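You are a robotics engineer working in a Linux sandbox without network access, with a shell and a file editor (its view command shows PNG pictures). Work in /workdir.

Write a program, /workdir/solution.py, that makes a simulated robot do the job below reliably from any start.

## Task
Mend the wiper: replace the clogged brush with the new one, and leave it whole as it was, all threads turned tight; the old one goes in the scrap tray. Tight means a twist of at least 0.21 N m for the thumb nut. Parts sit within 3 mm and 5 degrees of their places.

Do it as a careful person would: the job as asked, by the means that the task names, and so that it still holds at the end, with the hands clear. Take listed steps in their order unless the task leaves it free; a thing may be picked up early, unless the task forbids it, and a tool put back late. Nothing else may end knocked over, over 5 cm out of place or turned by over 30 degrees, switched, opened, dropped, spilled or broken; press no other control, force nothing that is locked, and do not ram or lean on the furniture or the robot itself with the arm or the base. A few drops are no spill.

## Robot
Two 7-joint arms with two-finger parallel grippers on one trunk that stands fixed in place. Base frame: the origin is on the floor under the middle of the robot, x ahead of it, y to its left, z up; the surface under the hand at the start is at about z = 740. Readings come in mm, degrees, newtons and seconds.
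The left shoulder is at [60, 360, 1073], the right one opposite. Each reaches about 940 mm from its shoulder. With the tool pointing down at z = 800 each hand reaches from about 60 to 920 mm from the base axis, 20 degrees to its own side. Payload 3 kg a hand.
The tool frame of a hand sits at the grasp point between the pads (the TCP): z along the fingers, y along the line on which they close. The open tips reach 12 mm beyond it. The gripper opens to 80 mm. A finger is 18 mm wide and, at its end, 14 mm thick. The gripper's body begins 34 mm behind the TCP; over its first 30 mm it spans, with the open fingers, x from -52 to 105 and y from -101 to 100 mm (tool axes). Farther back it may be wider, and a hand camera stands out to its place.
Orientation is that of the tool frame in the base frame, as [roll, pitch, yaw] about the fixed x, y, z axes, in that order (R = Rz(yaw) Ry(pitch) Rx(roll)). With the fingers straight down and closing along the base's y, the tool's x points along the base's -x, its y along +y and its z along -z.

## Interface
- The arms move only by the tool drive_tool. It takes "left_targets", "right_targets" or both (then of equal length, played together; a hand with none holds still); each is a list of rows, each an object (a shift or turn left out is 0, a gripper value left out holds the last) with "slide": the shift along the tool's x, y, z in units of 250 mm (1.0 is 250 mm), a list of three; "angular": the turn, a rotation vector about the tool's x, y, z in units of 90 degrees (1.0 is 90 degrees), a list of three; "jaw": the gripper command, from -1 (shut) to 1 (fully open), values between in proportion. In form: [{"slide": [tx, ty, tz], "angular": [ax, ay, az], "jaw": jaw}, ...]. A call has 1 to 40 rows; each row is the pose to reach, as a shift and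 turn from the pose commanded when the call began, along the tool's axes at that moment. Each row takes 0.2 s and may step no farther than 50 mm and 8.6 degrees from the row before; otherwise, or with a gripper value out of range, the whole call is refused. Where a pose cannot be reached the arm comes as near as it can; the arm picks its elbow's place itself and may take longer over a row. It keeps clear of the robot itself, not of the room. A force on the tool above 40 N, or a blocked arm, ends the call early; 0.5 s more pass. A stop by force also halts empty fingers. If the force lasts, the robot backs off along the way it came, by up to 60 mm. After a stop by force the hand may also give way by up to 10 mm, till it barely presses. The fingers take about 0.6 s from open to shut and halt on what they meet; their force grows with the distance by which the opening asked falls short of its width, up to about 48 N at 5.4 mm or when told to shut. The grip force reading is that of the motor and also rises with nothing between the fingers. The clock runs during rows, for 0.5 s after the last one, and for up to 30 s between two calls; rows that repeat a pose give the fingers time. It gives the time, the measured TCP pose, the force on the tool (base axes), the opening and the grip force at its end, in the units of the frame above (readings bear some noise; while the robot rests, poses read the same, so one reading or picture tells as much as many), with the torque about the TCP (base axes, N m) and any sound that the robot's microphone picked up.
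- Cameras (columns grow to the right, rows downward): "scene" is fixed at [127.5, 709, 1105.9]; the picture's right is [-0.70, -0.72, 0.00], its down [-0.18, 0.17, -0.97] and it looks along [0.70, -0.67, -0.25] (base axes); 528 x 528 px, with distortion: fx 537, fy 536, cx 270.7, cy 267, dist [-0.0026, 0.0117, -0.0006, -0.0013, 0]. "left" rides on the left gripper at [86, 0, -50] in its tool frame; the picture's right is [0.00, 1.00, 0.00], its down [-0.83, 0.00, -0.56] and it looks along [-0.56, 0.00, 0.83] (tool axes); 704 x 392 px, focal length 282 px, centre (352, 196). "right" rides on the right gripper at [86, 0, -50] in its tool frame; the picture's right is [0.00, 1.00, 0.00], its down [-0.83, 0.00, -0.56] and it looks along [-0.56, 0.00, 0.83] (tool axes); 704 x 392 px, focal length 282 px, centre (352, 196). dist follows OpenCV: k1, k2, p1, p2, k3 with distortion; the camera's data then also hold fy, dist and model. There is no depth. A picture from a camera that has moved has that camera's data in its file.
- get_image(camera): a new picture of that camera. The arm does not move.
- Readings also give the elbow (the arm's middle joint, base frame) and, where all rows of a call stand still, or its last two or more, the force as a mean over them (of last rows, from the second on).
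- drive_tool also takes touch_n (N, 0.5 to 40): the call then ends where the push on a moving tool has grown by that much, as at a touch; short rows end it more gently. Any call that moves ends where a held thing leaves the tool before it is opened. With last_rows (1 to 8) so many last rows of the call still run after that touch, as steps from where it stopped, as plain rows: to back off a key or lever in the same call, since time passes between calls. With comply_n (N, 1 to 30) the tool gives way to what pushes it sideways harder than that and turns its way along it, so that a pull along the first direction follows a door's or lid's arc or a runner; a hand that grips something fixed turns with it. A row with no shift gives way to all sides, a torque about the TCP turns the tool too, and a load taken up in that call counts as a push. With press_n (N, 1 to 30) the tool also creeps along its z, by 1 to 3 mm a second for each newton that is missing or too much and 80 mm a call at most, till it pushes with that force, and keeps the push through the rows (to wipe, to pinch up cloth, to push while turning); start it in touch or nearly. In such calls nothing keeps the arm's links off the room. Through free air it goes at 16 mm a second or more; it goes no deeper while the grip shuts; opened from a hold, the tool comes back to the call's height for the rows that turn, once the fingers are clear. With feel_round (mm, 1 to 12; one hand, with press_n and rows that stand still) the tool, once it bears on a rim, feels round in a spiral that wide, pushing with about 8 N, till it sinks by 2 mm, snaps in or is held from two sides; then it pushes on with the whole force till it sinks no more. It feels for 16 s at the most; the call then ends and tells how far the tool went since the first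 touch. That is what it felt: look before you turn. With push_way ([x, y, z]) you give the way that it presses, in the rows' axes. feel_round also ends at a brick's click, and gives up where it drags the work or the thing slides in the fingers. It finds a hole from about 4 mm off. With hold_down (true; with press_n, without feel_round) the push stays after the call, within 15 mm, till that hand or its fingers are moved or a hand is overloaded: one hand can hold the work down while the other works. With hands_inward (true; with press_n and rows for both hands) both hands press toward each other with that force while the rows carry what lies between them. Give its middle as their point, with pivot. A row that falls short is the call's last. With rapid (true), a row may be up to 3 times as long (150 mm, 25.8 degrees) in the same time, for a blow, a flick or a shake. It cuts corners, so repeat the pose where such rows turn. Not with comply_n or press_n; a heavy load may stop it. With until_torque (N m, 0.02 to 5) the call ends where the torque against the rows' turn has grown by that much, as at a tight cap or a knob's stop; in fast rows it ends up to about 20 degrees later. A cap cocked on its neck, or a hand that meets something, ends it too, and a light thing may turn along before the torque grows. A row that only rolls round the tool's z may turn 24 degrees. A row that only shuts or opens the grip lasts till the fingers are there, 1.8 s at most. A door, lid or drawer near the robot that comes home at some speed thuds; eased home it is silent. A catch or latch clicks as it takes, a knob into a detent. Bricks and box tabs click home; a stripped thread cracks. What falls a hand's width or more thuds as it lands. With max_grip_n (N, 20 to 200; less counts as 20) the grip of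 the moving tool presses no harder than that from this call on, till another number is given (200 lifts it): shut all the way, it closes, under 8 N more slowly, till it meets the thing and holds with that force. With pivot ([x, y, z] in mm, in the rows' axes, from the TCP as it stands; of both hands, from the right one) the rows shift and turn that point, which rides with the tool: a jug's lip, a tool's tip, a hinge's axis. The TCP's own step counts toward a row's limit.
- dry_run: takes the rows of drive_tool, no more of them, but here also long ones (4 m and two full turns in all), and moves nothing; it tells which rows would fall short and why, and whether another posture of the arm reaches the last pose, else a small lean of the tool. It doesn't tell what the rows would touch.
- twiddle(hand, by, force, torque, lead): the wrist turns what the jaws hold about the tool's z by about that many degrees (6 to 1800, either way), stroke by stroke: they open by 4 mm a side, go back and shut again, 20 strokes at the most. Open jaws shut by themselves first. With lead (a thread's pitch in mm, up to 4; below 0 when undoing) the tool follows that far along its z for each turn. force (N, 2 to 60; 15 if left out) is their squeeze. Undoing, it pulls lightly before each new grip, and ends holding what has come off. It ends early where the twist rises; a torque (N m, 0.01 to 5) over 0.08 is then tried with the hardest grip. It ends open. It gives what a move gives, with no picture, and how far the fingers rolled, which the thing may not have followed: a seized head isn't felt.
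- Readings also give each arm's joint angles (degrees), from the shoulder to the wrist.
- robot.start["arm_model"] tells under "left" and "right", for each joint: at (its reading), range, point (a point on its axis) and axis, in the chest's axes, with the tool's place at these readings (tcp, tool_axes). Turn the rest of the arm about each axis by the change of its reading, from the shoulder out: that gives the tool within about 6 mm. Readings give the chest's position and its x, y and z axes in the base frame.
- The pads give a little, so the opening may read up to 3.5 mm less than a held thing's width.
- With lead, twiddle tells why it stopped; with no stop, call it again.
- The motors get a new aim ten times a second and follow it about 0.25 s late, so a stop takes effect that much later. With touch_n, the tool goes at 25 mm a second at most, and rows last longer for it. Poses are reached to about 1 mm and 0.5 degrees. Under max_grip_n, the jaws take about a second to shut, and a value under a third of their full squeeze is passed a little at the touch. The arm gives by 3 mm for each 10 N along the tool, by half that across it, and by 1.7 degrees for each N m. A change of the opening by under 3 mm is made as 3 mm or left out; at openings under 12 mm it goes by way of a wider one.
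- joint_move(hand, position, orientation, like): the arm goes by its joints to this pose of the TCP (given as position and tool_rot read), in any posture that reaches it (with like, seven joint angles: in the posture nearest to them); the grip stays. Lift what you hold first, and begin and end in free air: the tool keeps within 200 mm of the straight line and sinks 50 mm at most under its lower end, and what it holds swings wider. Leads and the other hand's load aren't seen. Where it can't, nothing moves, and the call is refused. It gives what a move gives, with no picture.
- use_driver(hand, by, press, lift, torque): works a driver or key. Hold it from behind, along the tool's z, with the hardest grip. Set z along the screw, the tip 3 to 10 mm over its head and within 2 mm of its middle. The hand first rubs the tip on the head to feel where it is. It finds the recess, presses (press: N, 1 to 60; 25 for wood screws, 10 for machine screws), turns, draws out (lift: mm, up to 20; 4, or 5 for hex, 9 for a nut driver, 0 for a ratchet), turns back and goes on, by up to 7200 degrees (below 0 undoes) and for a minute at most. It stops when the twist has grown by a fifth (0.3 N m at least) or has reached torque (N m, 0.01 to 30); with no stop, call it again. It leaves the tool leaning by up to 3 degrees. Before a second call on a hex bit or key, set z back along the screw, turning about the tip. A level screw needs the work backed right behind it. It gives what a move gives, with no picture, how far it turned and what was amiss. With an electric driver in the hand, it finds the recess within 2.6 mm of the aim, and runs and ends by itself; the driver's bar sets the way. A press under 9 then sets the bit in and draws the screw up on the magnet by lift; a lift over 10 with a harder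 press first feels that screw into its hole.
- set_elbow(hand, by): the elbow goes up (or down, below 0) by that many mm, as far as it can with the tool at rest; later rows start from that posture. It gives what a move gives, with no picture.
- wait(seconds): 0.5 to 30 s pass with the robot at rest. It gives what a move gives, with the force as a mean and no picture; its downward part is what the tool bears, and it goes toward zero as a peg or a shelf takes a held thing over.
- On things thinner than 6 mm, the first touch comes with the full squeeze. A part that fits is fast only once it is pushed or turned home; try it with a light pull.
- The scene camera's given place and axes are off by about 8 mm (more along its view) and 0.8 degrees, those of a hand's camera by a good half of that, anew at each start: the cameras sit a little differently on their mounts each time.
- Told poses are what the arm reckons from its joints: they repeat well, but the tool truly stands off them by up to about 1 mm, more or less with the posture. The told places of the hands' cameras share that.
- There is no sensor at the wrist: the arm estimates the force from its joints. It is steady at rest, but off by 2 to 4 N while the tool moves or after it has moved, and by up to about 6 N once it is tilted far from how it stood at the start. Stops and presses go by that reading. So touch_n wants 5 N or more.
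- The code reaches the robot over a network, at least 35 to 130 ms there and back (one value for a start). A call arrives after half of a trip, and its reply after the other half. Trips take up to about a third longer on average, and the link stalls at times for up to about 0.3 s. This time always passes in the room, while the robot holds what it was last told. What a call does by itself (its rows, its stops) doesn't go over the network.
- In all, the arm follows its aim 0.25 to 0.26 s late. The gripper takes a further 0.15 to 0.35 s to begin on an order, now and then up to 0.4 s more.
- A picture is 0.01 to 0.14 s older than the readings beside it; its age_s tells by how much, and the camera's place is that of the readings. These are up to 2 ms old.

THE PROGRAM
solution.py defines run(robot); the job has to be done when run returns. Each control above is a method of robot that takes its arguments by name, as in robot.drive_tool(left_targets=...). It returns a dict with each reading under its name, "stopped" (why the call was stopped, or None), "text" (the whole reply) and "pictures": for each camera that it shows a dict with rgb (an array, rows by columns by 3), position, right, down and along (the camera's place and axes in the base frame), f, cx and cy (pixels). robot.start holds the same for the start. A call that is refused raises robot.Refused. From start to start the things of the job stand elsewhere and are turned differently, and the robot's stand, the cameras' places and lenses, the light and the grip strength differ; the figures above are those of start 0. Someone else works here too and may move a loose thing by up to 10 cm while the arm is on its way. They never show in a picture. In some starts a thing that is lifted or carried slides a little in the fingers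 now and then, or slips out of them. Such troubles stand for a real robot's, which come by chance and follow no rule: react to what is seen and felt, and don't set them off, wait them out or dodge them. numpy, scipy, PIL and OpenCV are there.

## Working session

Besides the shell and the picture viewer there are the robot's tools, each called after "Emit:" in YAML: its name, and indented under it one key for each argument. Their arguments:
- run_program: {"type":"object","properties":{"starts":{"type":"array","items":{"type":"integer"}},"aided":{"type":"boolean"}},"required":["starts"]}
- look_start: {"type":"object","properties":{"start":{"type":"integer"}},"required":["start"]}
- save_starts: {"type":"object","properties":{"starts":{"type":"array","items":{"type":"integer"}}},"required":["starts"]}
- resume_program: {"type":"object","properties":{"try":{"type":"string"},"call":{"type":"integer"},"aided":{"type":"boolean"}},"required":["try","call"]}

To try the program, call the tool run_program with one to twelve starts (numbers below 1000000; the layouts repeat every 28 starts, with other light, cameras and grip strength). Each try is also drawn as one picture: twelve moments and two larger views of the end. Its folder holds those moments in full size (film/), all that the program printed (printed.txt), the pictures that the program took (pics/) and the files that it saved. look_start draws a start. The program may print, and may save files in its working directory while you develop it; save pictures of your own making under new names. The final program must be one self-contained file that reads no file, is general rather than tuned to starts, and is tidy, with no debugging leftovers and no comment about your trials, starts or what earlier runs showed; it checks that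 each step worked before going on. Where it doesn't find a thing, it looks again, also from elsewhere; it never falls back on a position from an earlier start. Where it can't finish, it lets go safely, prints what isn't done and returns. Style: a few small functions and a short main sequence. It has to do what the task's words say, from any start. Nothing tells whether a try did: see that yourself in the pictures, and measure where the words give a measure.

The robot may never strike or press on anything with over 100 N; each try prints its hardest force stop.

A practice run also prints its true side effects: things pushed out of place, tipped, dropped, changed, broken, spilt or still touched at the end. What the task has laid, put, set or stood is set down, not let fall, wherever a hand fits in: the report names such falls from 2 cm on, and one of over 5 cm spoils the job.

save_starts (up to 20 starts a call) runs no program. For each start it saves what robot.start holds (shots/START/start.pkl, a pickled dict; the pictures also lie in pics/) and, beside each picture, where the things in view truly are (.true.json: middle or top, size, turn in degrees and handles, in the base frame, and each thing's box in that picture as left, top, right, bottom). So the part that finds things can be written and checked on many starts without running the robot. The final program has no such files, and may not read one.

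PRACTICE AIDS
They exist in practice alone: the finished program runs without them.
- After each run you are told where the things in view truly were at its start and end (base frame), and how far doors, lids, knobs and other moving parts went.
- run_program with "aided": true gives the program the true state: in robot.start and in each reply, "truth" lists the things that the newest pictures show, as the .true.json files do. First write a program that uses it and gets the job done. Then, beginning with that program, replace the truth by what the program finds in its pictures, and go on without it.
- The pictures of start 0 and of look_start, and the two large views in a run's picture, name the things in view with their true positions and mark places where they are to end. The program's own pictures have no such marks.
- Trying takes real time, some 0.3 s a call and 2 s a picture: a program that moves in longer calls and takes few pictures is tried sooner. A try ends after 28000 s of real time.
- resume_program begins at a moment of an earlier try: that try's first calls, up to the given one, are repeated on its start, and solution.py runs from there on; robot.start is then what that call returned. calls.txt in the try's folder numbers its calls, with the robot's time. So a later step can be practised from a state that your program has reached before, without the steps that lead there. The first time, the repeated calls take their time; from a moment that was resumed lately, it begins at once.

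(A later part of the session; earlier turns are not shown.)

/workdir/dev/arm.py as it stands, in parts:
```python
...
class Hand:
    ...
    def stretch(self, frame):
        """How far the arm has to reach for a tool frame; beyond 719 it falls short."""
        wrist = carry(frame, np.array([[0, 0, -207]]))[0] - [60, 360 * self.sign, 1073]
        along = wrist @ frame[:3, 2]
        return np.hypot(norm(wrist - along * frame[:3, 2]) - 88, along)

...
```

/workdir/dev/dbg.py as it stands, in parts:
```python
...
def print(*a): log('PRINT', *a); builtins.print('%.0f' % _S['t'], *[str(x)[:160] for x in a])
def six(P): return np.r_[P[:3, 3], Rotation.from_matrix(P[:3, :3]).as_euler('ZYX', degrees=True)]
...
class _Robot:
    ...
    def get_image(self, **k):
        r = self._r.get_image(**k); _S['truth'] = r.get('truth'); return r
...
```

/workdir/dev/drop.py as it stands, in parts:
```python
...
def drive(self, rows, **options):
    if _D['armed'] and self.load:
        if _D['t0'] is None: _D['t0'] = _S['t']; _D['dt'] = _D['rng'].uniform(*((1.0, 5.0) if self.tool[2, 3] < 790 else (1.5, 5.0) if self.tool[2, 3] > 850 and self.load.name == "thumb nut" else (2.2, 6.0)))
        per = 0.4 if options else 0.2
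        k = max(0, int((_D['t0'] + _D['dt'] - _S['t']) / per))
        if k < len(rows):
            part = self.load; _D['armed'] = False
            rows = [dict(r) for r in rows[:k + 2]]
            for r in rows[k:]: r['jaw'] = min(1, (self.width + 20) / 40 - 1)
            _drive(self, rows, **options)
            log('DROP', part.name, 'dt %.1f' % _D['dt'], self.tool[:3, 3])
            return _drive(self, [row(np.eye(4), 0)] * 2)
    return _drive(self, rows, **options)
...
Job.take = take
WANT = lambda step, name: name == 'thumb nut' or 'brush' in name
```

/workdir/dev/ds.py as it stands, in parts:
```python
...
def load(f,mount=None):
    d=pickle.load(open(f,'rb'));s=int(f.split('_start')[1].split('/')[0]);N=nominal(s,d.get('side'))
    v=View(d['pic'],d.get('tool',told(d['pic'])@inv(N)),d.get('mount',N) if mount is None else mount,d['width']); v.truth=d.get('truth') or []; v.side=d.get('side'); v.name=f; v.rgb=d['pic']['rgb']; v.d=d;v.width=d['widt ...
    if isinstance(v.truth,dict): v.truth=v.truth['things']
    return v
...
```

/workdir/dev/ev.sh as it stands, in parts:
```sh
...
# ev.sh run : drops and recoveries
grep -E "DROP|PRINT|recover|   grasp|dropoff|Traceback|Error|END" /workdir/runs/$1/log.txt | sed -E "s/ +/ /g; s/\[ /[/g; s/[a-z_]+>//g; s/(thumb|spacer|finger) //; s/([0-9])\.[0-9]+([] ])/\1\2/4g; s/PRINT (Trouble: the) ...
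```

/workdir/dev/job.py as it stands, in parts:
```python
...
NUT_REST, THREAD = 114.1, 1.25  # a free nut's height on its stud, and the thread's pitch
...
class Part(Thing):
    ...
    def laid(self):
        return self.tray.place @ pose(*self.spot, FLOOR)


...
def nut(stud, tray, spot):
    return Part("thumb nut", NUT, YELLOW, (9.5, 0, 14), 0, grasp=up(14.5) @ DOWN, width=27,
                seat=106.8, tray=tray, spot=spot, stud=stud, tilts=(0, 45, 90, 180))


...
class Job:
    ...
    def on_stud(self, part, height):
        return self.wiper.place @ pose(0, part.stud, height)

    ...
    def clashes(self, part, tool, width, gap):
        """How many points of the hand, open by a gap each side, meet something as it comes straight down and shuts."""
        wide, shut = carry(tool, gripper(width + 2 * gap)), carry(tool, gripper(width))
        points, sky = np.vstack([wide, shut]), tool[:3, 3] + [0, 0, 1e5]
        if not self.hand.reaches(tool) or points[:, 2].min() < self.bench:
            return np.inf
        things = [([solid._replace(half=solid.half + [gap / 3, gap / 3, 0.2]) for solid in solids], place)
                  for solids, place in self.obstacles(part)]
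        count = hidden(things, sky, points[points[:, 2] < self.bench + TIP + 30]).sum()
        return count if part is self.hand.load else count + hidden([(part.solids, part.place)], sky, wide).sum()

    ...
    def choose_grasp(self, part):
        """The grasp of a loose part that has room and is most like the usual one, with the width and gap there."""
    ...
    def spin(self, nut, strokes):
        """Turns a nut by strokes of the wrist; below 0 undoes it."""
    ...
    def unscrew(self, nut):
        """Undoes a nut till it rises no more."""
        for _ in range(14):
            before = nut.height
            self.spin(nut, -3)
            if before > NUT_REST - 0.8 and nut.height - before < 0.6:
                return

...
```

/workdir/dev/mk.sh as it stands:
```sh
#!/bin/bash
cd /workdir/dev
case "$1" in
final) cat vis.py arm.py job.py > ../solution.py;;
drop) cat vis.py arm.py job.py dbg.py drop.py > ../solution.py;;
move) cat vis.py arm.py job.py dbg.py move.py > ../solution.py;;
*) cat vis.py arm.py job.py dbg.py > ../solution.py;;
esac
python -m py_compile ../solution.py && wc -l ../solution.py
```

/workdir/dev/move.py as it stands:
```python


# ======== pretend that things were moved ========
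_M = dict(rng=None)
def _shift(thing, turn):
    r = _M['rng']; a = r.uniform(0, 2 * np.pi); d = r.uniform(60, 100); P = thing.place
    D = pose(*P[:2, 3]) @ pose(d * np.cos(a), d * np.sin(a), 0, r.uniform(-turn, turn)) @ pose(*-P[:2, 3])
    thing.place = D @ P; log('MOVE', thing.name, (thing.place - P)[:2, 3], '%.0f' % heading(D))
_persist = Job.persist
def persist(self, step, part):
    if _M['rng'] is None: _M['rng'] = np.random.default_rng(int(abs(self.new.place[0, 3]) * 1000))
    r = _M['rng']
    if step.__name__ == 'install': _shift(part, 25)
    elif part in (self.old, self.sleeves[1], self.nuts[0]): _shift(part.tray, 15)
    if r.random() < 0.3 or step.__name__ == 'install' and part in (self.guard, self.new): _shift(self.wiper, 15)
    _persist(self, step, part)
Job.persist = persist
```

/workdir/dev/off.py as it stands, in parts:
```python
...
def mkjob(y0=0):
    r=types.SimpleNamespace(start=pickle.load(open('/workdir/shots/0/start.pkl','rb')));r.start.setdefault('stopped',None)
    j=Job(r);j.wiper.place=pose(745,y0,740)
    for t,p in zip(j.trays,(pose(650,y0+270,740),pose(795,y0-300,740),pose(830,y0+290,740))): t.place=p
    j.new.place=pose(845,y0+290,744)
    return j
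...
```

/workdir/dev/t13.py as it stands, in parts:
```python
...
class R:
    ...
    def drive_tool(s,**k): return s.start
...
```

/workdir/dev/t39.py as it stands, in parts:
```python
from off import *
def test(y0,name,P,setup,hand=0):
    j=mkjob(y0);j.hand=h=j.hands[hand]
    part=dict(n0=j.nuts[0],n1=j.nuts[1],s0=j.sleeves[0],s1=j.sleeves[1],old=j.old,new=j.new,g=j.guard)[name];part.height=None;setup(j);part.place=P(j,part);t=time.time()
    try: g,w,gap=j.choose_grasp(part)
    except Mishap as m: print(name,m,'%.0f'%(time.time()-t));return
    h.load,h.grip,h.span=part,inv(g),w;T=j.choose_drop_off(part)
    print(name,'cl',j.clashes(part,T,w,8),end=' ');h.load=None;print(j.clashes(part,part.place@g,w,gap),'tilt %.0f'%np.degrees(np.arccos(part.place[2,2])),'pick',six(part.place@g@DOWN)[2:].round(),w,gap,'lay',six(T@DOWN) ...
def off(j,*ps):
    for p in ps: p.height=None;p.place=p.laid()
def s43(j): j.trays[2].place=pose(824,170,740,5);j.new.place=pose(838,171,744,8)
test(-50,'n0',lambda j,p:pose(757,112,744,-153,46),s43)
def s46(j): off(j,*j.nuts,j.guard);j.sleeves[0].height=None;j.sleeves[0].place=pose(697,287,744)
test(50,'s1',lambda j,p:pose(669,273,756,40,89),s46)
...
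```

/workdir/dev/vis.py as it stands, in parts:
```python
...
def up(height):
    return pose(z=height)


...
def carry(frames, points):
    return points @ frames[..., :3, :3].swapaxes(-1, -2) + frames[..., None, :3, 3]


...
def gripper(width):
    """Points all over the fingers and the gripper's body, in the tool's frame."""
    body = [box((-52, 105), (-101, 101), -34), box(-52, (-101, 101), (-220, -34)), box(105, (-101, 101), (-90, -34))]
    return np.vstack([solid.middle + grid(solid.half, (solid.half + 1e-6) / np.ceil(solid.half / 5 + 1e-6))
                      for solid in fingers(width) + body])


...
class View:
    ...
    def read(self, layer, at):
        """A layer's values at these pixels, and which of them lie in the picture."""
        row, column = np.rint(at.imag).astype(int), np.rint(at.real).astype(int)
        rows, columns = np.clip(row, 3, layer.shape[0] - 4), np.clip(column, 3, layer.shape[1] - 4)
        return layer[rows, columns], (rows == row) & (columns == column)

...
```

Emit:
resume_program:
  try: "024_start563"
  call: 92
  aided: true

```text
start 563: the program ran to its end; ended at 198 s after 20 calls; force stops 0; side effects: wh nut0 is still touched; picture: runs/025_start563/film.png
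truly, at the start (base frame, mm): orange flap bar middle [766.0, 0.0, 794.0], turned -90.0 degrees; spacer bar middle [745.0, 0.0, 804.0], turned -90.0 degrees; brush middle [810.0, 243.0, 750.0], turned -84.0 degrees; spacer sleeve middle [745.0, 36.0, 832.0], turned -90.0 degrees; finger guard middle [742.0, 0.0, 855.0], turned -90.0 degrees; thumb nut middle [745.0, 36.0, 855.0], turned -90.0 degrees; thumb nut middle [745.0, -36.0, 855.0], turned -90.0 degrees; clogged brush middle [729.0, 0.0, 816.0], turned -90.0 degrees; scrap top [795.0, -300.0, 744.0], turned -90.0 degrees; parts tray middle [650.0, 270.0, 746.0], turned -90.0 degrees; spares tray middle [811.0, 244.0, 747.0], turned -87.0 degrees; wiper block middle [745.0, 0.0, 802.0], turned -90.0 degrees
truly, at the end (base frame, mm): orange flap bar middle [766.0, 0.0, 794.0], turned -90.0 degrees; spacer bar middle [745.0, 0.0, 804.0], turned -90.0 degrees; brush middle [810.0, 243.0, 750.0], turned -84.0 degrees; spacer sleeve middle [745.0, 36.0, 832.0], turned -90.0 degrees; spacer sleeve middle [744.0, -36.0, 832.0], turned -90.0 degrees; finger guard middle [742.0, 0.0, 855.0], turned -90.0 degrees; thumb nut middle [745.0, 36.0, 862.0], turned 25.0 degrees; thumb nut middle [744.0, -36.0, 855.0], turned -90.0 degrees; clogged brush middle [729.0, 0.0, 816.0], turned -90.0 degrees; scrap top [795.0, -300.0, 744.0], turned -90.0 degrees; wiper block middle [745.0, 0.0, 802.0], turned -90.0 degrees; spares tray middle [811.0, 244.0, 747.0], turned -87.0 degrees; parts tray middle [650.0, 270.0, 746.0], turned -90.0 degrees; leaflet middle [1031.0, -17.0, 873.0], turned -92.0 degrees; scrap tray middle [795.0, -300.0, 755.0], turned -90.0 degrees
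start [744.7  36.1 868.7] yaw 155 F [2.0, -0.5, 0.6] T [-0.03, 0.19, 0.01] w 42.9  []
start [('finge', [742.0, 0.0, 855.0], -90.0), ('thumb', [745.0, 36.0, 862.0], 23.0), ('thumb', [745.0, -36.0, 855.0], -90.0)]
shut [744.5  36.1 868.6] yaw 155 F [1.6, -0.1, 0.6] T [0.03, 0.04, 0.06] w 26.7  []
shut [('finge', [742.0, 0.0, 855.0], -90.0), ('thumb', [745.0, 36.0, 862.0], 22.0), ('thumb', [745.0, -36.0, 855.0], -90.0)]
turn [744.5  36.1 868.6] yaw 164 F [1.8, -0.3, 0.1] T [0.12, 0.11, -0.43] w 26.8  []
turn [744.4  36.  868.6] yaw 174 F [0.5, -0.7, -0.9] T [0.17, 0.12, -0.29] w 27.3  []
turned [('finge', [742.0, 0.0, 855.0], -90.0), ('thumb', [745.0, 36.0, 862.0], 25.0), ('thumb', [745.0, -36.0, 855.0], -90.0)]
turn [744.4  36.  868.6] yaw -175 F [0.9, -0.9, -0.3] T [0.15, 0.1, 0.12] w 26.8  []
turn [744.4  35.9 868.6] yaw -166 F [0.8, 0.7, -0.7] T [0.04, 0.08, -0.57] w 26.8  []
turn [745.   36.1 868.6] yaw -156 F [0.4, 0.0, 0.6] T [-0.08, 0.01, -0.22] w 27.3  []
turned [('finge', [742.0, 0.0, 855.0], -90.0), ('thumb', [745.0, 36.0, 862.0], 25.0), ('thumb', [745.0, -36.0, 855.0], -90.0)]
turn [745.   36.1 868.6] yaw -145 F [-0.1, 1.9, 0.1] T [-0.12, 0.12, -0.07] w 27.0  []
turn [745.1  36.3 868.6] yaw -136 F [1.1, 0.1, -0.9] T [0.0, 0.13, -0.55] w 26.8  []
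turn [744.9  36.2 868.7] yaw -126 F [1.7, -0.5, -0.6] T [0.02, 0.19, -0.27] w 27.3  []
turned [('finge', [742.0, 0.0, 855.0], -90.0), ('thumb', [745.0, 36.0, 862.0], 25.0), ('thumb', [745.0, -36.0, 855.0], -90.0)]
turn [744.8  36.  868.7] yaw -115 F [0.7, -0.4, -1.5] T [0.11, 0.14, -0.2] w 26.8  []
turn [744.8  36.2 868.7] yaw -106 F [0.2, 0.3, -0.5] T [0.01, 0.11, -0.61] w 26.8  []
turn [744.8  36.  868.7] yaw -96 F [1.9, 1.0, -0.1] T [0.13, 0.33, -0.23] w 27.3  []
turned [('finge', [742.0, 0.0, 855.0], -90.0), ('thumb', [745.0, 36.0, 862.0], 25.0), ('thumb', [745.0, -36.0, 855.0], -90.0)]
pull [744.6  36.1 868.7] yaw -95 F [-0.8, -1.0, -1.2] T [0.04, -0.21, 0.05] w 27.3 stopped in row 3 (left hand): the force on the tool changed by as much []
pulled [('finge', [742.0, 0.0, 855.0], -90.0), ('thumb', [745.0, 36.0, 862.0], 25.0), ('thumb', [744.0, -36.0, 855.0], -90.0)]
```

```bash
cd /workdir; cat > dev/x3head.py <<'E'
import numpy as np
def run(robot):
    s = robot.start; side = min(('left', 'right'), key=lambda h: s[h + '_position'][2])
    def show(tag, r):
        T = robot.get_image(camera=side)['truth']; T = T['things'] if isinstance(T, dict) else T
        print(tag, 'z', r[side + '_position'][2], 'yaw %.0f' % r[side + '_tool_rot'][2], 'Fz', r[side + '_force'][2], 'T', r[side + '_wrist_torque'][2], 'w', r[side + '_grip_width'], (r.get('stopped') or '')[:150], [l for l in r['text'].split('\n') if 'sound' in l or 'heard' in l], [(t['centre'][2], t['yaw']) for t in T if t['name'] in ('thumb nut', 'finger guard') and t['centre'][1] > -20])
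    def drive(rows, **k): return robot.drive_tool(**{side + '_targets': rows}, **k)
    def turn(a, jaw=None, **k):
        n = int(abs(a) / 8) + 1
        return drive([{'angular': [0, 0, a * (i + 1) / n / 90], **({} if jaw is None else {'jaw': jaw})} for i in range(n)], **k)
    def pull(): return drive([{'slide': [0, 0, -z / 250]} for z in (5, 10, 15)], touch_n=10)
    def shut(j=-1): return drive([{'jaw': j}] * 2)
E
cat dev/x3head.py > solution.py; cat >> solution.py <<'E'
    turn(-80); show('shut', shut())
    for i in range(4): show('cw', turn(15))
    for i in range(7): show('ccw', turn(-15))
    show('pull', pull())
E
```

```text
(no output)
```

Emit:
resume_program:
  try: "024_start563"
  call: 92
  aided: true

```text
start 563: the program ran to its end; ended at 201 s after 27 calls; force stops 0; side effects: wh nut0 is still touched; picture: runs/026_start563/film.png
truly, at the start (base frame, mm): orange flap bar middle [766.0, 0.0, 794.0], turned -90.0 degrees; spacer bar middle [745.0, 0.0, 804.0], turned -90.0 degrees; brush middle [810.0, 243.0, 750.0], turned -84.0 degrees; spacer sleeve middle [745.0, 36.0, 832.0], turned -90.0 degrees; finger guard middle [742.0, 0.0, 855.0], turned -90.0 degrees; thumb nut middle [745.0, 36.0, 855.0], turned -90.0 degrees; thumb nut middle [745.0, -36.0, 855.0], turned -90.0 degrees; clogged brush middle [729.0, 0.0, 816.0], turned -90.0 degrees; scrap top [795.0, -300.0, 744.0], turned -90.0 degrees; parts tray middle [650.0, 270.0, 746.0], turned -90.0 degrees; spares tray middle [811.0, 244.0, 747.0], turned -87.0 degrees; wiper block middle [745.0, 0.0, 802.0], turned -90.0 degrees
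truly, at the end (base frame, mm): orange flap bar middle [766.0, 0.0, 794.0], turned -90.0 degrees; spacer bar middle [745.0, 0.0, 804.0], turned -90.0 degrees; brush middle [810.0, 243.0, 750.0], turned -84.0 degrees; spacer sleeve middle [745.0, 36.0, 832.0], turned -90.0 degrees; spacer sleeve middle [745.0, -36.0, 832.0], turned -90.0 degrees; finger guard middle [742.0, 0.0, 855.0], turned -90.0 degrees; thumb nut middle [745.0, 37.0, 877.0], turned 68.0 degrees; thumb nut middle [745.0, -36.0, 855.0], turned -90.0 degrees; clogged brush middle [729.0, 0.0, 816.0], turned -90.0 degrees; scrap top [795.0, -300.0, 744.0], turned -90.0 degrees; wiper block middle [745.0, 0.0, 802.0], turned -90.0 degrees; spares tray middle [811.0, 244.0, 747.0], turned -87.0 degrees; parts tray middle [650.0, 270.0, 746.0], turned -90.0 degrees; leaflet middle [1031.0, -17.0, 873.0], turned -92.0 degrees; scrap tray middle [795.0, -300.0, 755.0], turned -90.0 degrees
shut z 868.8 yaw -125 Fz 0.5 T -0.12 w 27.3  [] [(855.0, -90.0), (862.0, 23.0)]
cw z 868.7 yaw -140 Fz -0.5 T -0.11 w 27.3  [] [(855.0, -90.0), (862.0, 8.0)]
cw z 868.6 yaw -155 Fz -0.3 T -0.06 w 27.3  [] [(855.0, -90.0), (862.0, -7.0)]
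cw z 868.6 yaw -170 Fz 0.6 T -0.21 w 27.3  [] [(855.0, -90.0), (862.0, -22.0)]
cw z 868.5 yaw 175 Fz -0.4 T -0.04 w 27.3  [] [(855.0, -90.0), (862.0, -37.0)]
ccw z 868.6 yaw -170 Fz 0.5 T 0.08 w 27.3  [] [(855.0, -90.0), (862.0, -22.0)]
ccw z 868.6 yaw -155 Fz 1.2 T 0.15 w 27.3  [] [(855.0, -90.0), (862.0, -7.0)]
ccw z 868.7 yaw -140 Fz -1.4 T -0.03 w 27.3  [] [(855.0, -90.0), (862.0, 8.0)]
ccw z 868.8 yaw -125 Fz -0.2 T -0.04 w 27.3  [] [(855.0, -90.0), (862.0, 23.0)]
ccw z 868.8 yaw -110 Fz 0.9 T 0.04 w 27.3  [] [(855.0, -90.0), (862.0, 38.0)]
ccw z 868.8 yaw -95 Fz -0.1 T 0.02 w 27.3  [] [(855.0, -90.0), (862.0, 53.0)]
ccw z 868.8 yaw -80 Fz 0.7 T -0.04 w 27.3  [] [(855.0, -90.0), (862.0, 68.0)]
pull z 883.9 yaw -80 Fz -2.1 T -0.05 w 27.3  [] [(855.0, -90.0), (877.0, 68.0)]
```

```bash
cd /workdir/dev; python - <<'E'
s=open('job.py').read()
a='''        """Undoes a nut till it rises no more."""
'''
b='''        """Undoes a nut till it rises no more. One at the thread's very start is turned in first, lest it jam."""
        if nut.height > NUT_REST - 0.8:
            self.spin(nut, 1)
'''
assert s.count(a)==1; open('job.py','w').write(s.replace(a,b))
E
./mk.sh; rm -rf ../runs/00[3-9]_* ../runs/01[0-5]_*
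```

```text
1095 ../solution.py
```

Emit:
run_program:
  starts: [563,282]
  aided: true

```text
start 563: the program ran to its end; ended at 930 s after 479 calls; force stops 0; side effects: none; picture: runs/027_start563/film.png
truly, at the start (base frame, mm): orange flap bar middle [766.0, 0.0, 794.0], turned -90.0 degrees; spacer bar middle [745.0, 0.0, 804.0], turned -90.0 degrees; brush middle [810.0, 243.0, 750.0], turned -84.0 degrees; spacer sleeve middle [745.0, 36.0, 832.0], turned -90.0 degrees; finger guard middle [742.0, 0.0, 855.0], turned -90.0 degrees; thumb nut middle [745.0, 36.0, 855.0], turned -90.0 degrees; thumb nut middle [745.0, -36.0, 855.0], turned -90.0 degrees; clogged brush middle [729.0, 0.0, 816.0], turned -90.0 degrees; scrap top [795.0, -300.0, 744.0], turned -90.0 degrees; parts tray middle [650.0, 270.0, 746.0], turned -90.0 degrees; spares tray middle [811.0, 244.0, 747.0], turned -87.0 degrees; wiper block middle [745.0, 0.0, 802.0], turned -90.0 degrees
truly, at the end (base frame, mm): orange flap bar middle [765.0, -1.0, 794.0], turned -90.0 degrees; spacer bar middle [744.0, -1.0, 804.0], turned -90.0 degrees; brush middle [728.0, -1.0, 816.0], turned -90.0 degrees; spacer sleeve middle [743.0, -36.0, 832.0], turned -82.0 degrees; finger guard middle [741.0, -1.0, 855.0], turned -90.0 degrees; thumb nut middle [744.0, 36.0, 855.0], turned 28.0 degrees; thumb nut middle [743.0, -36.0, 855.0], turned 36.0 degrees; clogged brush middle [794.0, -300.0, 750.0], turned -90.0 degrees; scrap top [795.0, -300.0, 744.0], turned -90.0 degrees; parts tray middle [650.0, 270.0, 746.0], turned -90.0 degrees; scrap tray middle [795.0, -300.0, 755.0], turned -90.0 degrees; spares tray middle [811.0, 244.0, 747.0], turned -87.0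 degrees
925 The wiper is mended.

start 282: the program ran to its end; ended at 995 s after 521 calls; force stops 0; side effects: none; picture: runs/027_start282/film.png
truly, at the start (base frame, mm): orange flap bar middle [766.0, 0.0, 794.0], turned -90.0 degrees; spacer bar middle [745.0, 0.0, 804.0], turned -90.0 degrees; brush middle [824.0, 265.0, 750.0], turned -88.0 degrees; finger guard middle [742.0, 0.0, 855.0], turned -90.0 degrees; thumb nut middle [745.0, 36.0, 855.0], turned -90.0 degrees; thumb nut middle [745.0, -36.0, 855.0], turned -90.0 degrees; clogged brush middle [729.0, 0.0, 816.0], turned -90.0 degrees; scrap top [795.0, -300.0, 744.0], turned -90.0 degrees; parts tray middle [650.0, 270.0, 746.0], turned -90.0 degrees; spares tray middle [825.0, 266.0, 747.0], turned -91.0 degrees; scrap tray middle [795.0, -300.0, 755.0], turned -90.0 degrees
truly, at the end (base frame, mm): orange flap bar middle [766.0, 0.0, 794.0], turned -89.0 degrees; spacer bar middle [744.0, 0.0, 804.0], turned -89.0 degrees; brush middle [729.0, -1.0, 816.0], turned -89.0 degrees; spacer sleeve middle [745.0, -37.0, 832.0], turned -99.0 degrees; finger guard middle [741.0, -1.0, 855.0], turned -89.0 degrees; thumb nut middle [744.0, 35.0, 855.0], turned 8.0 degrees; thumb nut middle [745.0, -37.0, 855.0], turned -1.0 degrees; clogged brush middle [796.0, -300.0, 750.0], turned -90.0 degrees; scrap top [795.0, -300.0, 744.0], turned -90.0 degrees; parts tray middle [650.0, 270.0, 746.0], turned -90.0 degrees; scrap tray middle [795.0, -300.0, 755.0], turned -90.0 degrees; spares tray middle [825.0, 266.0, 747.0], turned -91.0 degrees
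990 The wiper is mended.
```

```bash
cd /workdir/dev; python - <<'E'
s=open('drop.py').read()
s=s.replace("(1.5, 5.0) if self.tool[2, 3] > 850","(1.4, 1.5) if self.tool[2, 3] > 850")
s=s.replace("WANT = lambda step, name: name == 'thumb nut' or 'brush' in name","WANT = lambda step, name: name == 'thumb nut' and step == 'remove' or name in ('finger guard', 'spacer sleeve')")
open('drop.py','w').write(s)
E
./mk.sh drop
```

```text
1136 ../solution.py
```

Emit:
run_program:
  starts: [563,29,43,50]
  aided: true

```text
start 563: the program ran to its end; ended at 1957 s after 928 calls; force stops 0; side effects: none; picture: runs/028_start563/film.png
truly, at the start (base frame, mm): orange flap bar middle [766.0, 0.0, 794.0], turned -90.0 degrees; spacer bar middle [745.0, 0.0, 804.0], turned -90.0 degrees; brush middle [810.0, 243.0, 750.0], turned -84.0 degrees; spacer sleeve middle [745.0, 36.0, 832.0], turned -90.0 degrees; finger guard middle [742.0, 0.0, 855.0], turned -90.0 degrees; thumb nut middle [745.0, 36.0, 855.0], turned -90.0 degrees; thumb nut middle [745.0, -36.0, 855.0], turned -90.0 degrees; clogged brush middle [729.0, 0.0, 816.0], turned -90.0 degrees; scrap top [795.0, -300.0, 744.0], turned -90.0 degrees; parts tray middle [650.0, 270.0, 746.0], turned -90.0 degrees; spares tray middle [811.0, 244.0, 747.0], turned -87.0 degrees; wiper block middle [745.0, 0.0, 802.0], turned -90.0 degrees
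truly, at the end (base frame, mm): orange flap bar middle [765.0, -1.0, 794.0], turned -90.0 degrees; spacer bar middle [743.0, -1.0, 804.0], turned -90.0 degrees; brush middle [728.0, 0.0, 816.0], turned -90.0 degrees; spacer sleeve middle [744.0, -36.0, 832.0], turned 131.0 degrees; finger guard middle [741.0, 0.0, 855.0], turned -90.0 degrees; thumb nut middle [744.0, 36.0, 855.0], turned -130.0 degrees; thumb nut middle [744.0, -36.0, 855.0], turned -137.0 degrees; clogged brush middle [795.0, -301.0, 750.0], turned -89.0 degrees; scrap top [795.0, -300.0, 744.0], turned -90.0 degrees; parts tray middle [650.0, 270.0, 746.0], turned -90.0 degrees; scrap tray middle [795.0, -300.0, 755.0], turned -90.0 degrees; spares tray middle [811.0, 244.0, 747.0], turned -87.0 degrees
186 Trouble: the thumb nut slipped out of the fingers.
356 Trouble: the thumb nut slipped out of the fingers.
425 Trouble: the finger guard slipped out of the fingers.
563 Trouble: the spacer sleeve slipped out of the fingers.
680 Trouble: the spacer sleeve slipped out of the fingers.
838 Trouble: the new brush slipped out of the fingers.
938 Trouble: the new brush has to be set down and gripped anew.
1105 Trouble: the spacer sleeve slipped out of the fingers.
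1196 Trouble: the spacer sleeve slipped out of the fingers.
1273 Trouble: the spacer sleeve has to be set down and gripped anew.
1288 Trouble: the spacer sleeve does not stand as it should.
1350 Trouble: the spacer sleeve has to be set down and gripped anew.
1475 Trouble: the finger guard slipped out of the fingers.
1952 The wiper is mended.

start 29: the program ran to its end; ended at 1858 s after 837 calls; force stops 0; side effects: none; picture: runs/028_start29/film.png
truly, at the start (base frame, mm): orange flap bar middle [766.0, 50.0, 794.0], turned -90.0 degrees; spacer bar middle [745.0, 50.0, 804.0], turned -90.0 degrees; brush middle [832.0, 363.0, 750.0], turned -100.0 degrees; spacer sleeve middle [745.0, 86.0, 832.0], turned -90.0 degrees; finger guard middle [742.0, 50.0, 855.0], turned -90.0 degrees; thumb nut middle [745.0, 86.0, 855.0], turned -90.0 degrees; thumb nut middle [745.0, 14.0, 855.0], turned -90.0 degrees; clogged brush middle [729.0, 50.0, 816.0], turned -90.0 degrees; scrap top [795.0, -250.0, 744.0], turned -90.0 degrees; parts tray middle [650.0, 320.0, 746.0], turned -90.0 degrees; wiper block middle [745.0, 50.0, 802.0], turned -90.0 degrees; spares tray middle [833.0, 363.0, 747.0], turned -103.0 degrees; scrap tray middle [795.0, -250.0, 755.0], turned -90.0 degrees
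truly, at the end (base frame, mm): orange flap bar middle [767.0, 49.0, 794.0], turned -88.0 degrees; spacer bar middle [745.0, 48.0, 804.0], turned -88.0 degrees; brush middle [730.0, 48.0, 816.0], turned -88.0 degrees; spacer sleeve middle [744.0, 85.0, 832.0], turned -124.0 degrees; spacer sleeve middle [746.0, 13.0, 832.0], turned 43.0 degrees; finger guard middle [742.0, 49.0, 855.0], turned -89.0 degrees; thumb nut middle [744.0, 85.0, 855.0], turned -137.0 degrees; thumb nut middle [746.0, 13.0, 855.0], turned -111.0 degrees; clogged brush middle [797.0, -250.0, 750.0], turned -90.0 degrees; scrap top [795.0, -250.0, 744.0], turned -90.0 degrees; parts tray middle [650.0, 320.0, 746.0], turned -90.0 degrees; spares tray middle [833.0, 363.0, 747.0], turned -103.0 degrees; scrap tray middle [795.0, -250.0, 755.0], turned -90.0 degrees
191 Trouble: the thumb nut slipped out of the fingers.
364 Trouble: the thumb nut slipped out of the fingers.
432 Trouble: the finger guard slipped out of the fingers.
572 Trouble: the spacer sleeve slipped out of the fingers.
675 Trouble: the spacer sleeve slipped out of the fingers.
793 Trouble: the spacer sleeve does not stand as it should.
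908 Trouble: the spacer sleeve does not stand as it should.
1118 Trouble: the spacer sleeve slipped out of the fingers.
1234 Trouble: the spacer sleeve slipped out of the fingers.
1357 Trouble: the finger guard slipped out of the fingers.
1852 The wiper is mended.

start 43: the program ran to its end; ended at 1783 s after 834 calls; force stops 1, the hardest at 40 N; side effects: none; picture: runs/028_start43/film.png
truly, at the start (base frame, mm): orange flap bar middle [766.0, -50.0, 794.0], turned -90.0 degrees; spacer bar middle [745.0, -50.0, 804.0], turned -90.0 degrees; brush middle [823.0, 169.0, 750.0], turned -82.0 degrees; finger guard middle [742.0, -50.0, 855.0], turned -90.0 degrees; thumb nut middle [745.0, -14.0, 855.0], turned -90.0 degrees; thumb nut middle [745.0, -86.0, 855.0], turned -90.0 degrees; clogged brush middle [729.0, -50.0, 816.0], turned -90.0 degrees; scrap top [795.0, -350.0, 744.0], turned -90.0 degrees; parts tray middle [650.0, 220.0, 746.0], turned -90.0 degrees; scrap tray middle [795.0, -350.0, 755.0], turned -90.0 degrees; wiper block middle [745.0, -50.0, 802.0], turned -90.0 degrees
truly, at the end (base frame, mm): orange flap bar middle [767.0, -51.0, 794.0], turned -90.0 degrees; spacer bar middle [745.0, -51.0, 804.0], turned -90.0 degrees; brush middle [730.0, -50.0, 816.0], turned -90.0 degrees; spacer sleeve middle [745.0, -86.0, 832.0], turned -4.0 degrees; finger guard middle [742.0, -50.0, 855.0], turned -90.0 degrees; thumb nut middle [745.0, -14.0, 855.0], turned -44.0 degrees; thumb nut middle [745.0, -86.0, 855.0], turned -140.0 degrees; clogged brush middle [797.0, -350.0, 750.0], turned -90.0 degrees; scrap top [795.0, -350.0, 744.0], turned -90.0 degrees; parts tray middle [649.0, 220.0, 746.0], turned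 -90.0 degrees; scrap tray middle [795.0, -350.0, 755.0], turned -90.0 degrees
188 Trouble: the thumb nut slipped out of the fingers.
362 Trouble: the thumb nut slipped out of the fingers.
429 Trouble: the finger guard slipped out of the fingers.
561 Trouble: the spacer sleeve slipped out of the fingers.
663 Trouble: the spacer sleeve slipped out of the fingers.
860 Trouble: the spacer sleeve slipped out of the fingers.
978 Trouble: the spacer sleeve slipped out of the fingers.
solution.py:795: UserWarning: Gimbal lock detected. Setting third angle to zero since it is not possible to uniquely determine all angles.
  grasp, width, gap = (part.grasp, part.width, GAP) if part.height else self.choose_grasp(part)
1057 Trouble: the spacer sleeve has to be set down and gripped anew.
1081 Trouble: the spacer sleeve does not stand as it should.
1210 Trouble: the finger guard slipped out of the fingers.
1353 Trouble: the left arm was stopped (stopped in row 1 (left hand): the force on the tool passed its limit at 40 N (the readings are from after the stop); the comm
1777 The wiper is mended.

start 50: the program ran to its end; ended at 1738 s after 802 calls; force stops 0; side effects: none; picture: runs/028_start50/film.png
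truly, at the start (base frame, mm): orange flap bar middle [766.0, 100.0, 794.0], turned -90.0 degrees; spacer bar middle [745.0, 100.0, 804.0], turned -90.0 degrees; brush middle [849.0, 405.0, 750.0], turned -69.0 degrees; spacer sleeve middle [745.0, 136.0, 832.0], turned -90.0 degrees; spacer sleeve middle [745.0, 64.0, 832.0], turned -90.0 degrees; finger guard middle [742.0, 100.0, 855.0], turned -90.0 degrees; thumb nut middle [745.0, 136.0, 855.0], turned -90.0 degrees; thumb nut middle [745.0, 64.0, 855.0], turned -90.0 degrees; clogged brush middle [729.0, 100.0, 816.0], turned -90.0 degrees; scrap top [795.0, -200.0, 744.0], turned -90.0 degrees; scrap tray middle [795.0, -200.0, 755.0], turned -90.0 degrees; parts tray middle [650.0, 370.0, 746.0], turned -90.0 degrees; wiper block middle [745.0, 100.0, 802.0], turned -90.0 degrees
truly, at the end (base frame, mm): orange flap bar middle [766.0, 99.0, 794.0], turned -91.0 degrees; spacer bar middle [744.0, 100.0, 804.0], turned -91.0 degrees; brush middle [729.0, 100.0, 816.0], turned -91.0 degrees; spacer sleeve middle [745.0, 136.0, 832.0], turned -46.0 degrees; spacer sleeve middle [744.0, 64.0, 832.0], turned -111.0 degrees; finger guard middle [741.0, 100.0, 855.0], turned -91.0 degrees; thumb nut middle [744.0, 136.0, 855.0], turned 168.0 degrees; thumb nut middle [743.0, 64.0, 855.0], turned -149.0 degrees; clogged brush middle [796.0, -200.0, 750.0], turned -90.0 degrees; scrap top [795.0, -200.0, 744.0], turned -90.0 degrees; parts tray middle [650.0, 371.0, 746.0], turned -90.0 degrees; spares tray middle [850.0, 406.0, 747.0], turned -72.0 degrees; scrap tray middle [795.0, -200.0, 755.0], turned -90.0 degrees
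178 Trouble: the thumb nut slipped out of the fingers.
351 Trouble: the thumb nut slipped out of the fingers.
417 Trouble: the finger guard slipped out of the fingers.
553 Trouble: the spacer sleeve slipped out of the fingers.
702 Trouble: the spacer sleeve slipped out of the fingers.
911 Trouble: the spacer sleeve slipped out of the fingers.
1030 Trouble: the spacer sleeve slipped out of the fingers.
1144 Trouble: the finger guard slipped out of the fingers.
1291 Trouble: the thumb nut slipped out of the fingers.
1731 The wiper is mended.
```

```bash
cd /workdir; f(){ awk -v a=$2 -v b=$3 '$1>=a && $1<=b' runs/$1/log.txt | sed -E "s/ +/ /g; s/\[ /[/g; s/(thumb|spacer|finger) //; s/the force on the tool changed by as much as was asked; the commanded pose now li//" | cut -c1-230 | head -${4:-40}; }
f 028_start43 1325 1400 24; ls runs/028_start43/*.pkl | tail -45 | head -14 | xargs -n1 basename | tr '\n' ' '
```

```text
1326 #138 put_on>hover grip guard 0.85 [0.72 -0.48 -1.62 -0.54 -0.51 -0.77] rel [0.39 0.81 127.9 -0.14 -0.14 0.06] F [2.0, -0.6, -1.0]
1329 #139 put_on>hover grip guard 0.85 [0.74 -0.48 -1.64 -0.55 -0.51 -0.79] rel [0.06 -0.79 128.1 0.19 0.16 -0.13] F [0.6, -0.7, -1.9]
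1331 #140 put_on>hover grip guard 0.85 [0.73 -0.47 -1.63 -0.55 -0.5 -0.78] rel [0.06 0.61 127.7 0.19 0.15 -0.13] F [0.7, -0.8, -1.4]
1334 go put_on [713.38 -49.34 859.72] off [0.55 0.36 -1.7 0.35 -0.35 0.33] F [0.4, -2.1, 3.9] str 659
1335 #141 put_on grip guard 0.82 [0.74 -0.49 -1.71 -0.58 -0.43 -0.83] rel [-0.37 0.11 103.31 -0.11 -0.09 0.11] F [0.5, -2.1, 4.1]
1341 #142 approach>track>sight wiper OK [0.7] [745.01 -50.16 739.32 0.23] tilt 0 err [0. -0.2 -0.7]
1341 #142 gauge guard 0.80 102.11 tcp [-31.36 -1.15 159.38]
1341 ===== install nut 36
1348 #143 take>take>approach>track>sight nut OK [0.75] [633.84 175.51 742.59 0.3 ] tilt 0 err [0.8 -0.5 -1.4]
1352 go take>take [633.84 175.51 757.09] off [0.24 -0.01 0.69 -0. -0. -0. ] F [0.0, -1.7, 1.7] str 526
1353 >> ['stopped in row 1 (left hand): the force on the tool passed its limit at 40 N (the readings are from after the '] F [1.9, -1.3, 0.2] at [633.8, 175.6, 756.2] w 38.8
1353 PRINT Trouble: the left arm was stopped (stopped in row 1 (left hand): the force on the tool passed its limit at 40 N (the readings are from after the stop); the commanded pose is now the measured one).
1358 #144 recover>sight wiper OK [0.72] [744.99 -50.48 739.8 0.31] tilt 0 err [-0. -0.5 -0.2]
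1358 #144 gauge nut 0.16 False tcp [-40.16 0.33 188.95]
1371 #147 recover nut OK [0.68 0.67 0.67] [633.59 174.06 743.55 67.46] tilt 3 err [-0.4 -0.9 -0.4]
p139_put_on-hover.pkl p140_put_on-hover.pkl p141_put_on.pkl p142_approach.pkl p143_take-take-approach.pkl p144_recover.pkl p145_recover-scan.pkl p146_recover-scan.pkl p147_recover-scan.pkl p148_recover-scan.pkl p149_recover-scan.pkl p150_recover-scan.pkl p151_take-take-approach.pkl p152_put_on-hover.pkl 
```

```bash
cd /workdir/dev; export OMP_NUM_THREADS=1 OPENBLAS_NUM_THREADS=1; python - <<'E'
s=open('job.py').read()
def rep(a,b):
    global s
    assert s.count(a)==1,(a,s.count(a)); s=s.replace(a,b)
rep('''        wide, shut = carry(tool, gripper(width + 2 * gap)), carry(tool, gripper(width))
''','''        held = part is self.hand.load
        wide, shut = carry(tool, gripper(width + 2 * gap)), carry(up(0 if held else -1.2) @ tool, gripper(width))
''')
rep("return count if part is self.hand.load else count +","return count if held else count +")
open('job.py','w').write(s)
open('t40.py','w').write('''from off import *
for y0 in (-100,100):
  for dz in (0,-1):
    o=[]
    for k in range(7):
        j=mkjob(y0)
        for p in j.parts[1:]: p.height=None;p.place=p.laid()
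        p=j.parts[k];p.place=up(dz)@p.place
        if p is j.old: continue
        j.hand=min(j.hands,key=lambda h:max(h.stretch(P@p.grasp) for P in (p.place,j.on_stud(p,p.seat))))
        g,w,gap=j.choose_grasp(p);o.append((p.name[:5],six(inv(p.grasp)@g)[2:].round(1).tolist(),gap))
    print(y0,dz,o)
''')
E
python t40.py; ./mk.sh final; for f in vis arm job; do cp $f.py ${f}_029.py; done
```

```text
-100 0 [('new b', [-1.9, -0.0, 0.0, 0.0], 8), ('space', [0.0, 0.0, 0.0, 0.0], 8), ('space', [0.0, 0.0, 0.0, 0.0], 8), ('finge', [0.0, -0.0, 0.0, 0.0], 8), ('thumb', [0.0, 0.0, 0.0, 0.0], 8), ('thumb', [0.0, 0.0, 0.0, 0.0], 8)]
-100 -1 [('new b', [-1.9, -0.0, -5.0, 0.0], 8), ('space', [0.0, 0.0, 0.0, 0.0], 8), ('space', [0.0, 0.0, 0.0, 0.0], 8), ('finge', [0.0, -0.0, 0.0, 0.0], 8), ('thumb', [-1.0, 0.0, 0.0, 0.0], 8), ('thumb', [-1.0, 0.0, 0.0, 0.0], 8)]
100 0 [('new b', [-1.9, -0.0, 0.0, 0.0], 8), ('space', [0.0, 0.0, 0.0, 0.0], 8), ('space', [0.0, 0.0, 0.0, 0.0], 8), ('finge', [0.0, -0.0, 0.0, 0.0], 8), ('thumb', [0.0, 0.0, 0.0, 0.0], 8), ('thumb', [0.0, 0.0, 0.0, 0.0], 8)]
100 -1 [('new b', [-1.9, -0.0, -5.0, 0.0], 8), ('space', [0.0, 0.0, 0.0, 0.0], 8), ('space', [0.0, 0.0, 0.0, 0.0], 8), ('finge', [0.0, -0.0, 0.0, 0.0], 8), ('thumb', [-1.0, 0.0, 0.0, 0.0], 8), ('thumb', [-1.0, 0.0, 0.0, 0.0], 8)]
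1003 ../solution.py
```

Emit:
run_program:
  starts: [844,33,1128,35,1411,1694]

```text
start 844: the simulator could not run this start; take another

start 33: the program ran to its end; ended at 971 s after 506 calls; force stops 0; side effects: none; picture: runs/029_start33/film.png
truly, at the start (base frame, mm): orange flap bar middle [766.0, 0.0, 794.0], turned -90.0 degrees; spacer bar middle [745.0, 0.0, 804.0], turned -90.0 degrees; brush middle [813.0, 274.0, 750.0], turned -87.0 degrees; finger guard middle [742.0, 0.0, 855.0], turned -90.0 degrees; thumb nut middle [745.0, 36.0, 855.0], turned -90.0 degrees; thumb nut middle [745.0, -36.0, 855.0], turned -90.0 degrees; clogged brush middle [729.0, 0.0, 816.0], turned -90.0 degrees; scrap top [795.0, -300.0, 744.0], turned -90.0 degrees; parts tray middle [650.0, 270.0, 746.0], turned -90.0 degrees; spares tray middle [814.0, 275.0, 747.0], turned -90.0 degrees; scrap tray middle [795.0, -300.0, 755.0], turned -90.0 degrees; wiper block middle [745.0, 0.0, 802.0], turned -90.0 degrees
truly, at the end (base frame, mm): orange flap bar middle [766.0, 0.0, 794.0], turned -90.0 degrees; spacer bar middle [745.0, 0.0, 804.0], turned -90.0 degrees; brush middle [729.0, 0.0, 816.0], turned -90.0 degrees; spacer sleeve middle [745.0, -36.0, 832.0], turned -82.0 degrees; finger guard middle [742.0, -1.0, 855.0], turned -90.0 degrees; thumb nut middle [744.0, 36.0, 855.0], turned 1.0 degrees; thumb nut middle [744.0, -36.0, 855.0], turned 3.0 degrees; clogged brush middle [794.0, -300.0, 750.0], turned -89.0 degrees; scrap top [795.0, -300.0, 744.0], turned -90.0 degrees; parts tray middle [650.0, 270.0, 746.0], turned -90.0 degrees; scrap tray middle [795.0, -300.0, 755.0], turned -90.0 degrees; spares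 tray middle [814.0, 275.0, 747.0], turned -90.0 degrees
The wiper is mended.

start 1128: the program ran to its end; ended at 993 s after 518 calls; force stops 0; side effects: none; picture: runs/029_start1128/film.png
truly, at the start (base frame, mm): orange flap bar middle [766.0, 100.0, 794.0], turned -90.0 degrees; spacer bar middle [745.0, 100.0, 804.0], turned -90.0 degrees; brush middle [866.0, 373.0, 750.0], turned -108.0 degrees; spacer sleeve middle [745.0, 64.0, 832.0], turned -90.0 degrees; finger guard middle [742.0, 100.0, 855.0], turned -90.0 degrees; thumb nut middle [745.0, 136.0, 855.0], turned -90.0 degrees; thumb nut middle [745.0, 64.0, 855.0], turned -90.0 degrees; clogged brush middle [729.0, 100.0, 816.0], turned -90.0 degrees; scrap top [795.0, -200.0, 744.0], turned -90.0 degrees; parts tray middle [650.0, 370.0, 746.0], turned -90.0 degrees; wiper block middle [745.0, 100.0, 802.0], turned -90.0 degrees; spares tray middle [868.0, 374.0, 747.0], turned -111.0 degrees; scrap tray middle [795.0, -200.0, 755.0], turned -90.0 degrees
truly, at the end (base frame, mm): orange flap bar middle [766.0, 100.0, 794.0], turned -90.0 degrees; spacer bar middle [744.0, 100.0, 804.0], turned -90.0 degrees; brush middle [729.0, 100.0, 816.0], turned -90.0 degrees; finger guard middle [741.0, 100.0, 855.0], turned -90.0 degrees; thumb nut middle [744.0, 136.0, 855.0], turned 17.0 degrees; thumb nut middle [744.0, 64.0, 855.0], turned 36.0 degrees; clogged brush middle [796.0, -200.0, 750.0], turned -90.0 degrees; scrap top [795.0, -200.0, 744.0], turned -90.0 degrees; parts tray middle [650.0, 370.0, 746.0], turned -90.0 degrees; spares tray middle [868.0, 374.0, 747.0], turned -111.0 degrees; scrap tray middle [795.0, -200.0, 755.0], turned -90.0 degrees
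The wiper is mended.

start 35: the program ran to its end; ended at 1194 s after 580 calls; force stops 0; side effects: none; picture: runs/029_start35/film.png
truly, at the start (base frame, mm): orange flap bar middle [766.0, 50.0, 794.0], turned -90.0 degrees; spacer bar middle [745.0, 50.0, 804.0], turned -90.0 degrees; brush middle [848.0, 293.0, 750.0], turned -81.0 degrees; finger guard middle [742.0, 50.0, 855.0], turned -90.0 degrees; thumb nut middle [745.0, 86.0, 855.0], turned -90.0 degrees; thumb nut middle [745.0, 14.0, 855.0], turned -90.0 degrees; clogged brush middle [729.0, 50.0, 816.0], turned -90.0 degrees; scrap top [795.0, -250.0, 744.0], turned -90.0 degrees; parts tray middle [650.0, 320.0, 746.0], turned -90.0 degrees; scrap tray middle [795.0, -250.0, 755.0], turned -90.0 degrees; wiper block middle [745.0, 50.0, 802.0], turned -90.0 degrees; spares tray middle [849.0, 294.0, 747.0], turned -84.0 degrees
truly, at the end (base frame, mm): orange flap bar middle [767.0, 50.0, 794.0], turned -90.0 degrees; spacer bar middle [745.0, 50.0, 804.0], turned -90.0 degrees; brush middle [730.0, 49.0, 816.0], turned 90.0 degrees; spacer sleeve middle [745.0, 14.0, 832.0], turned -89.0 degrees; finger guard middle [742.0, 49.0, 855.0], turned -90.0 degrees; thumb nut middle [745.0, 86.0, 855.0], turned 15.0 degrees; thumb nut middle [745.0, 14.0, 855.0], turned -1.0 degrees; clogged brush middle [795.0, -250.0, 750.0], turned -90.0 degrees; scrap top [795.0, -250.0, 744.0], turned -90.0 degrees; parts tray middle [650.0, 320.0, 746.0], turned -90.0 degrees; scrap tray middle [795.0, -250.0, 755.0], turned -90.0 degrees; spares tray middle [845.0, 294.0, 747.0], turned -85.0 degrees
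Trouble: the new brush slipped out of the fingers.
Trouble: the new brush has to be set down and gripped anew.
The wiper is mended.

start 1411: the program ran to its end; ended at 1048 s after 547 calls; force stops 0; side effects: none; picture: runs/029_start1411/film.png
truly, at the start (base frame, mm): orange flap bar middle [766.0, 0.0, 794.0], turned -90.0 degrees; spacer bar middle [745.0, 0.0, 804.0], turned -90.0 degrees; brush middle [835.0, 216.0, 750.0], turned -92.0 degrees; finger guard middle [742.0, 0.0, 855.0], turned -90.0 degrees; thumb nut middle [745.0, 36.0, 855.0], turned -90.0 degrees; thumb nut middle [745.0, -36.0, 855.0], turned -90.0 degrees; clogged brush middle [729.0, 0.0, 816.0], turned -90.0 degrees; scrap top [795.0, -300.0, 744.0], turned -90.0 degrees; parts tray middle [650.0, 270.0, 746.0], turned -90.0 degrees; spares tray middle [836.0, 217.0, 747.0], turned -95.0 degrees; scrap tray middle [795.0, -300.0, 755.0], turned -90.0 degrees; wiper block middle [745.0, 0.0, 802.0], turned -90.0 degrees
truly, at the end (base frame, mm): orange flap bar middle [766.0, -1.0, 794.0], turned -90.0 degrees; spacer bar middle [745.0, -1.0, 804.0], turned -90.0 degrees; brush middle [729.0, -1.0, 816.0], turned -90.0 degrees; spacer sleeve middle [745.0, -36.0, 832.0], turned -77.0 degrees; finger guard middle [742.0, 0.0, 855.0], turned -90.0 degrees; thumb nut middle [744.0, 36.0, 855.0], turned 7.0 degrees; thumb nut middle [744.0, -36.0, 855.0], turned 11.0 degrees; clogged brush middle [795.0, -301.0, 750.0], turned -90.0 degrees; scrap top [795.0, -300.0, 744.0], turned -90.0 degrees; parts tray middle [650.0, 270.0, 746.0], turned -90.0 degrees; scrap tray middle [795.0, -300.0, 755.0], turned -90.0 degrees
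The wiper is mended.

start 1694: the program ran to its end; ended at 989 s after 534 calls; force stops 0; side effects: none; picture: runs/029_start1694/film.png
truly, at the start (base frame, mm): orange flap bar middle [766.0, 0.0, 794.0], turned -90.0 degrees; spacer bar middle [745.0, 0.0, 804.0], turned -90.0 degrees; brush middle [824.0, 234.0, 750.0], turned -86.0 degrees; finger guard middle [742.0, 0.0, 855.0], turned -90.0 degrees; thumb nut middle [745.0, 36.0, 855.0], turned -90.0 degrees; thumb nut middle [745.0, -36.0, 855.0], turned -90.0 degrees; clogged brush middle [729.0, 0.0, 816.0], turned -90.0 degrees; scrap top [795.0, -300.0, 744.0], turned -90.0 degrees; scrap tray middle [795.0, -300.0, 755.0], turned -90.0 degrees; wiper block middle [745.0, 0.0, 802.0], turned -90.0 degrees; parts tray middle [650.0, 270.0, 746.0], turned -90.0 degrees
truly, at the end (base frame, mm): orange flap bar middle [764.0, -1.0, 794.0], turned -90.0 degrees; spacer bar middle [742.0, -1.0, 804.0], turned -90.0 degrees; brush middle [727.0, -1.0, 816.0], turned -90.0 degrees; spacer sleeve middle [742.0, -37.0, 832.0], turned -90.0 degrees; finger guard middle [739.0, -1.0, 855.0], turned -90.0 degrees; thumb nut middle [743.0, 35.0, 855.0], turned 42.0 degrees; thumb nut middle [742.0, -37.0, 855.0], turned 40.0 degrees; clogged brush middle [796.0, -301.0, 750.0], turned -90.0 degrees; scrap top [795.0, -300.0, 744.0], turned -90.0 degrees; parts tray middle [650.0, 270.0, 746.0], turned -90.0 degrees; scrap tray middle [795.0, -300.0, 755.0], turned -90.0 degrees; spares tray middle [825.0, 235.0, 747.0], turned -89.0 degrees
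Trouble: the fingers missed the spacer sleeve.
The wiper is mended.
```

```bash
cd /workdir; python - <<'E'
import json,glob,numpy as np,cv2
fs=sorted(glob.glob('runs/029_start35/pics/*_left.json')+glob.glob('runs/029_start35/pics/*_right.json'))
out=[]
for f in fs:
    d=json.load(open(f));p=np.array(d['position'])
    if 760<p[0]<1000 and 200<p[1]<400 and p[2]<960: out.append((f,p.round()))
for o in out: print(o)
E
```

```text
('runs/029_start35/pics/276_left.json', array([898., 302., 907.]))
('runs/029_start35/pics/321_left.json', array([918., 302., 950.]))
('runs/029_start35/pics/327_left.json', array([916., 301., 885.]))
('runs/029_start35/pics/353_left.json', array([801., 399., 959.]))
('runs/029_start35/pics/358_left.json', array([901., 300., 903.]))
```

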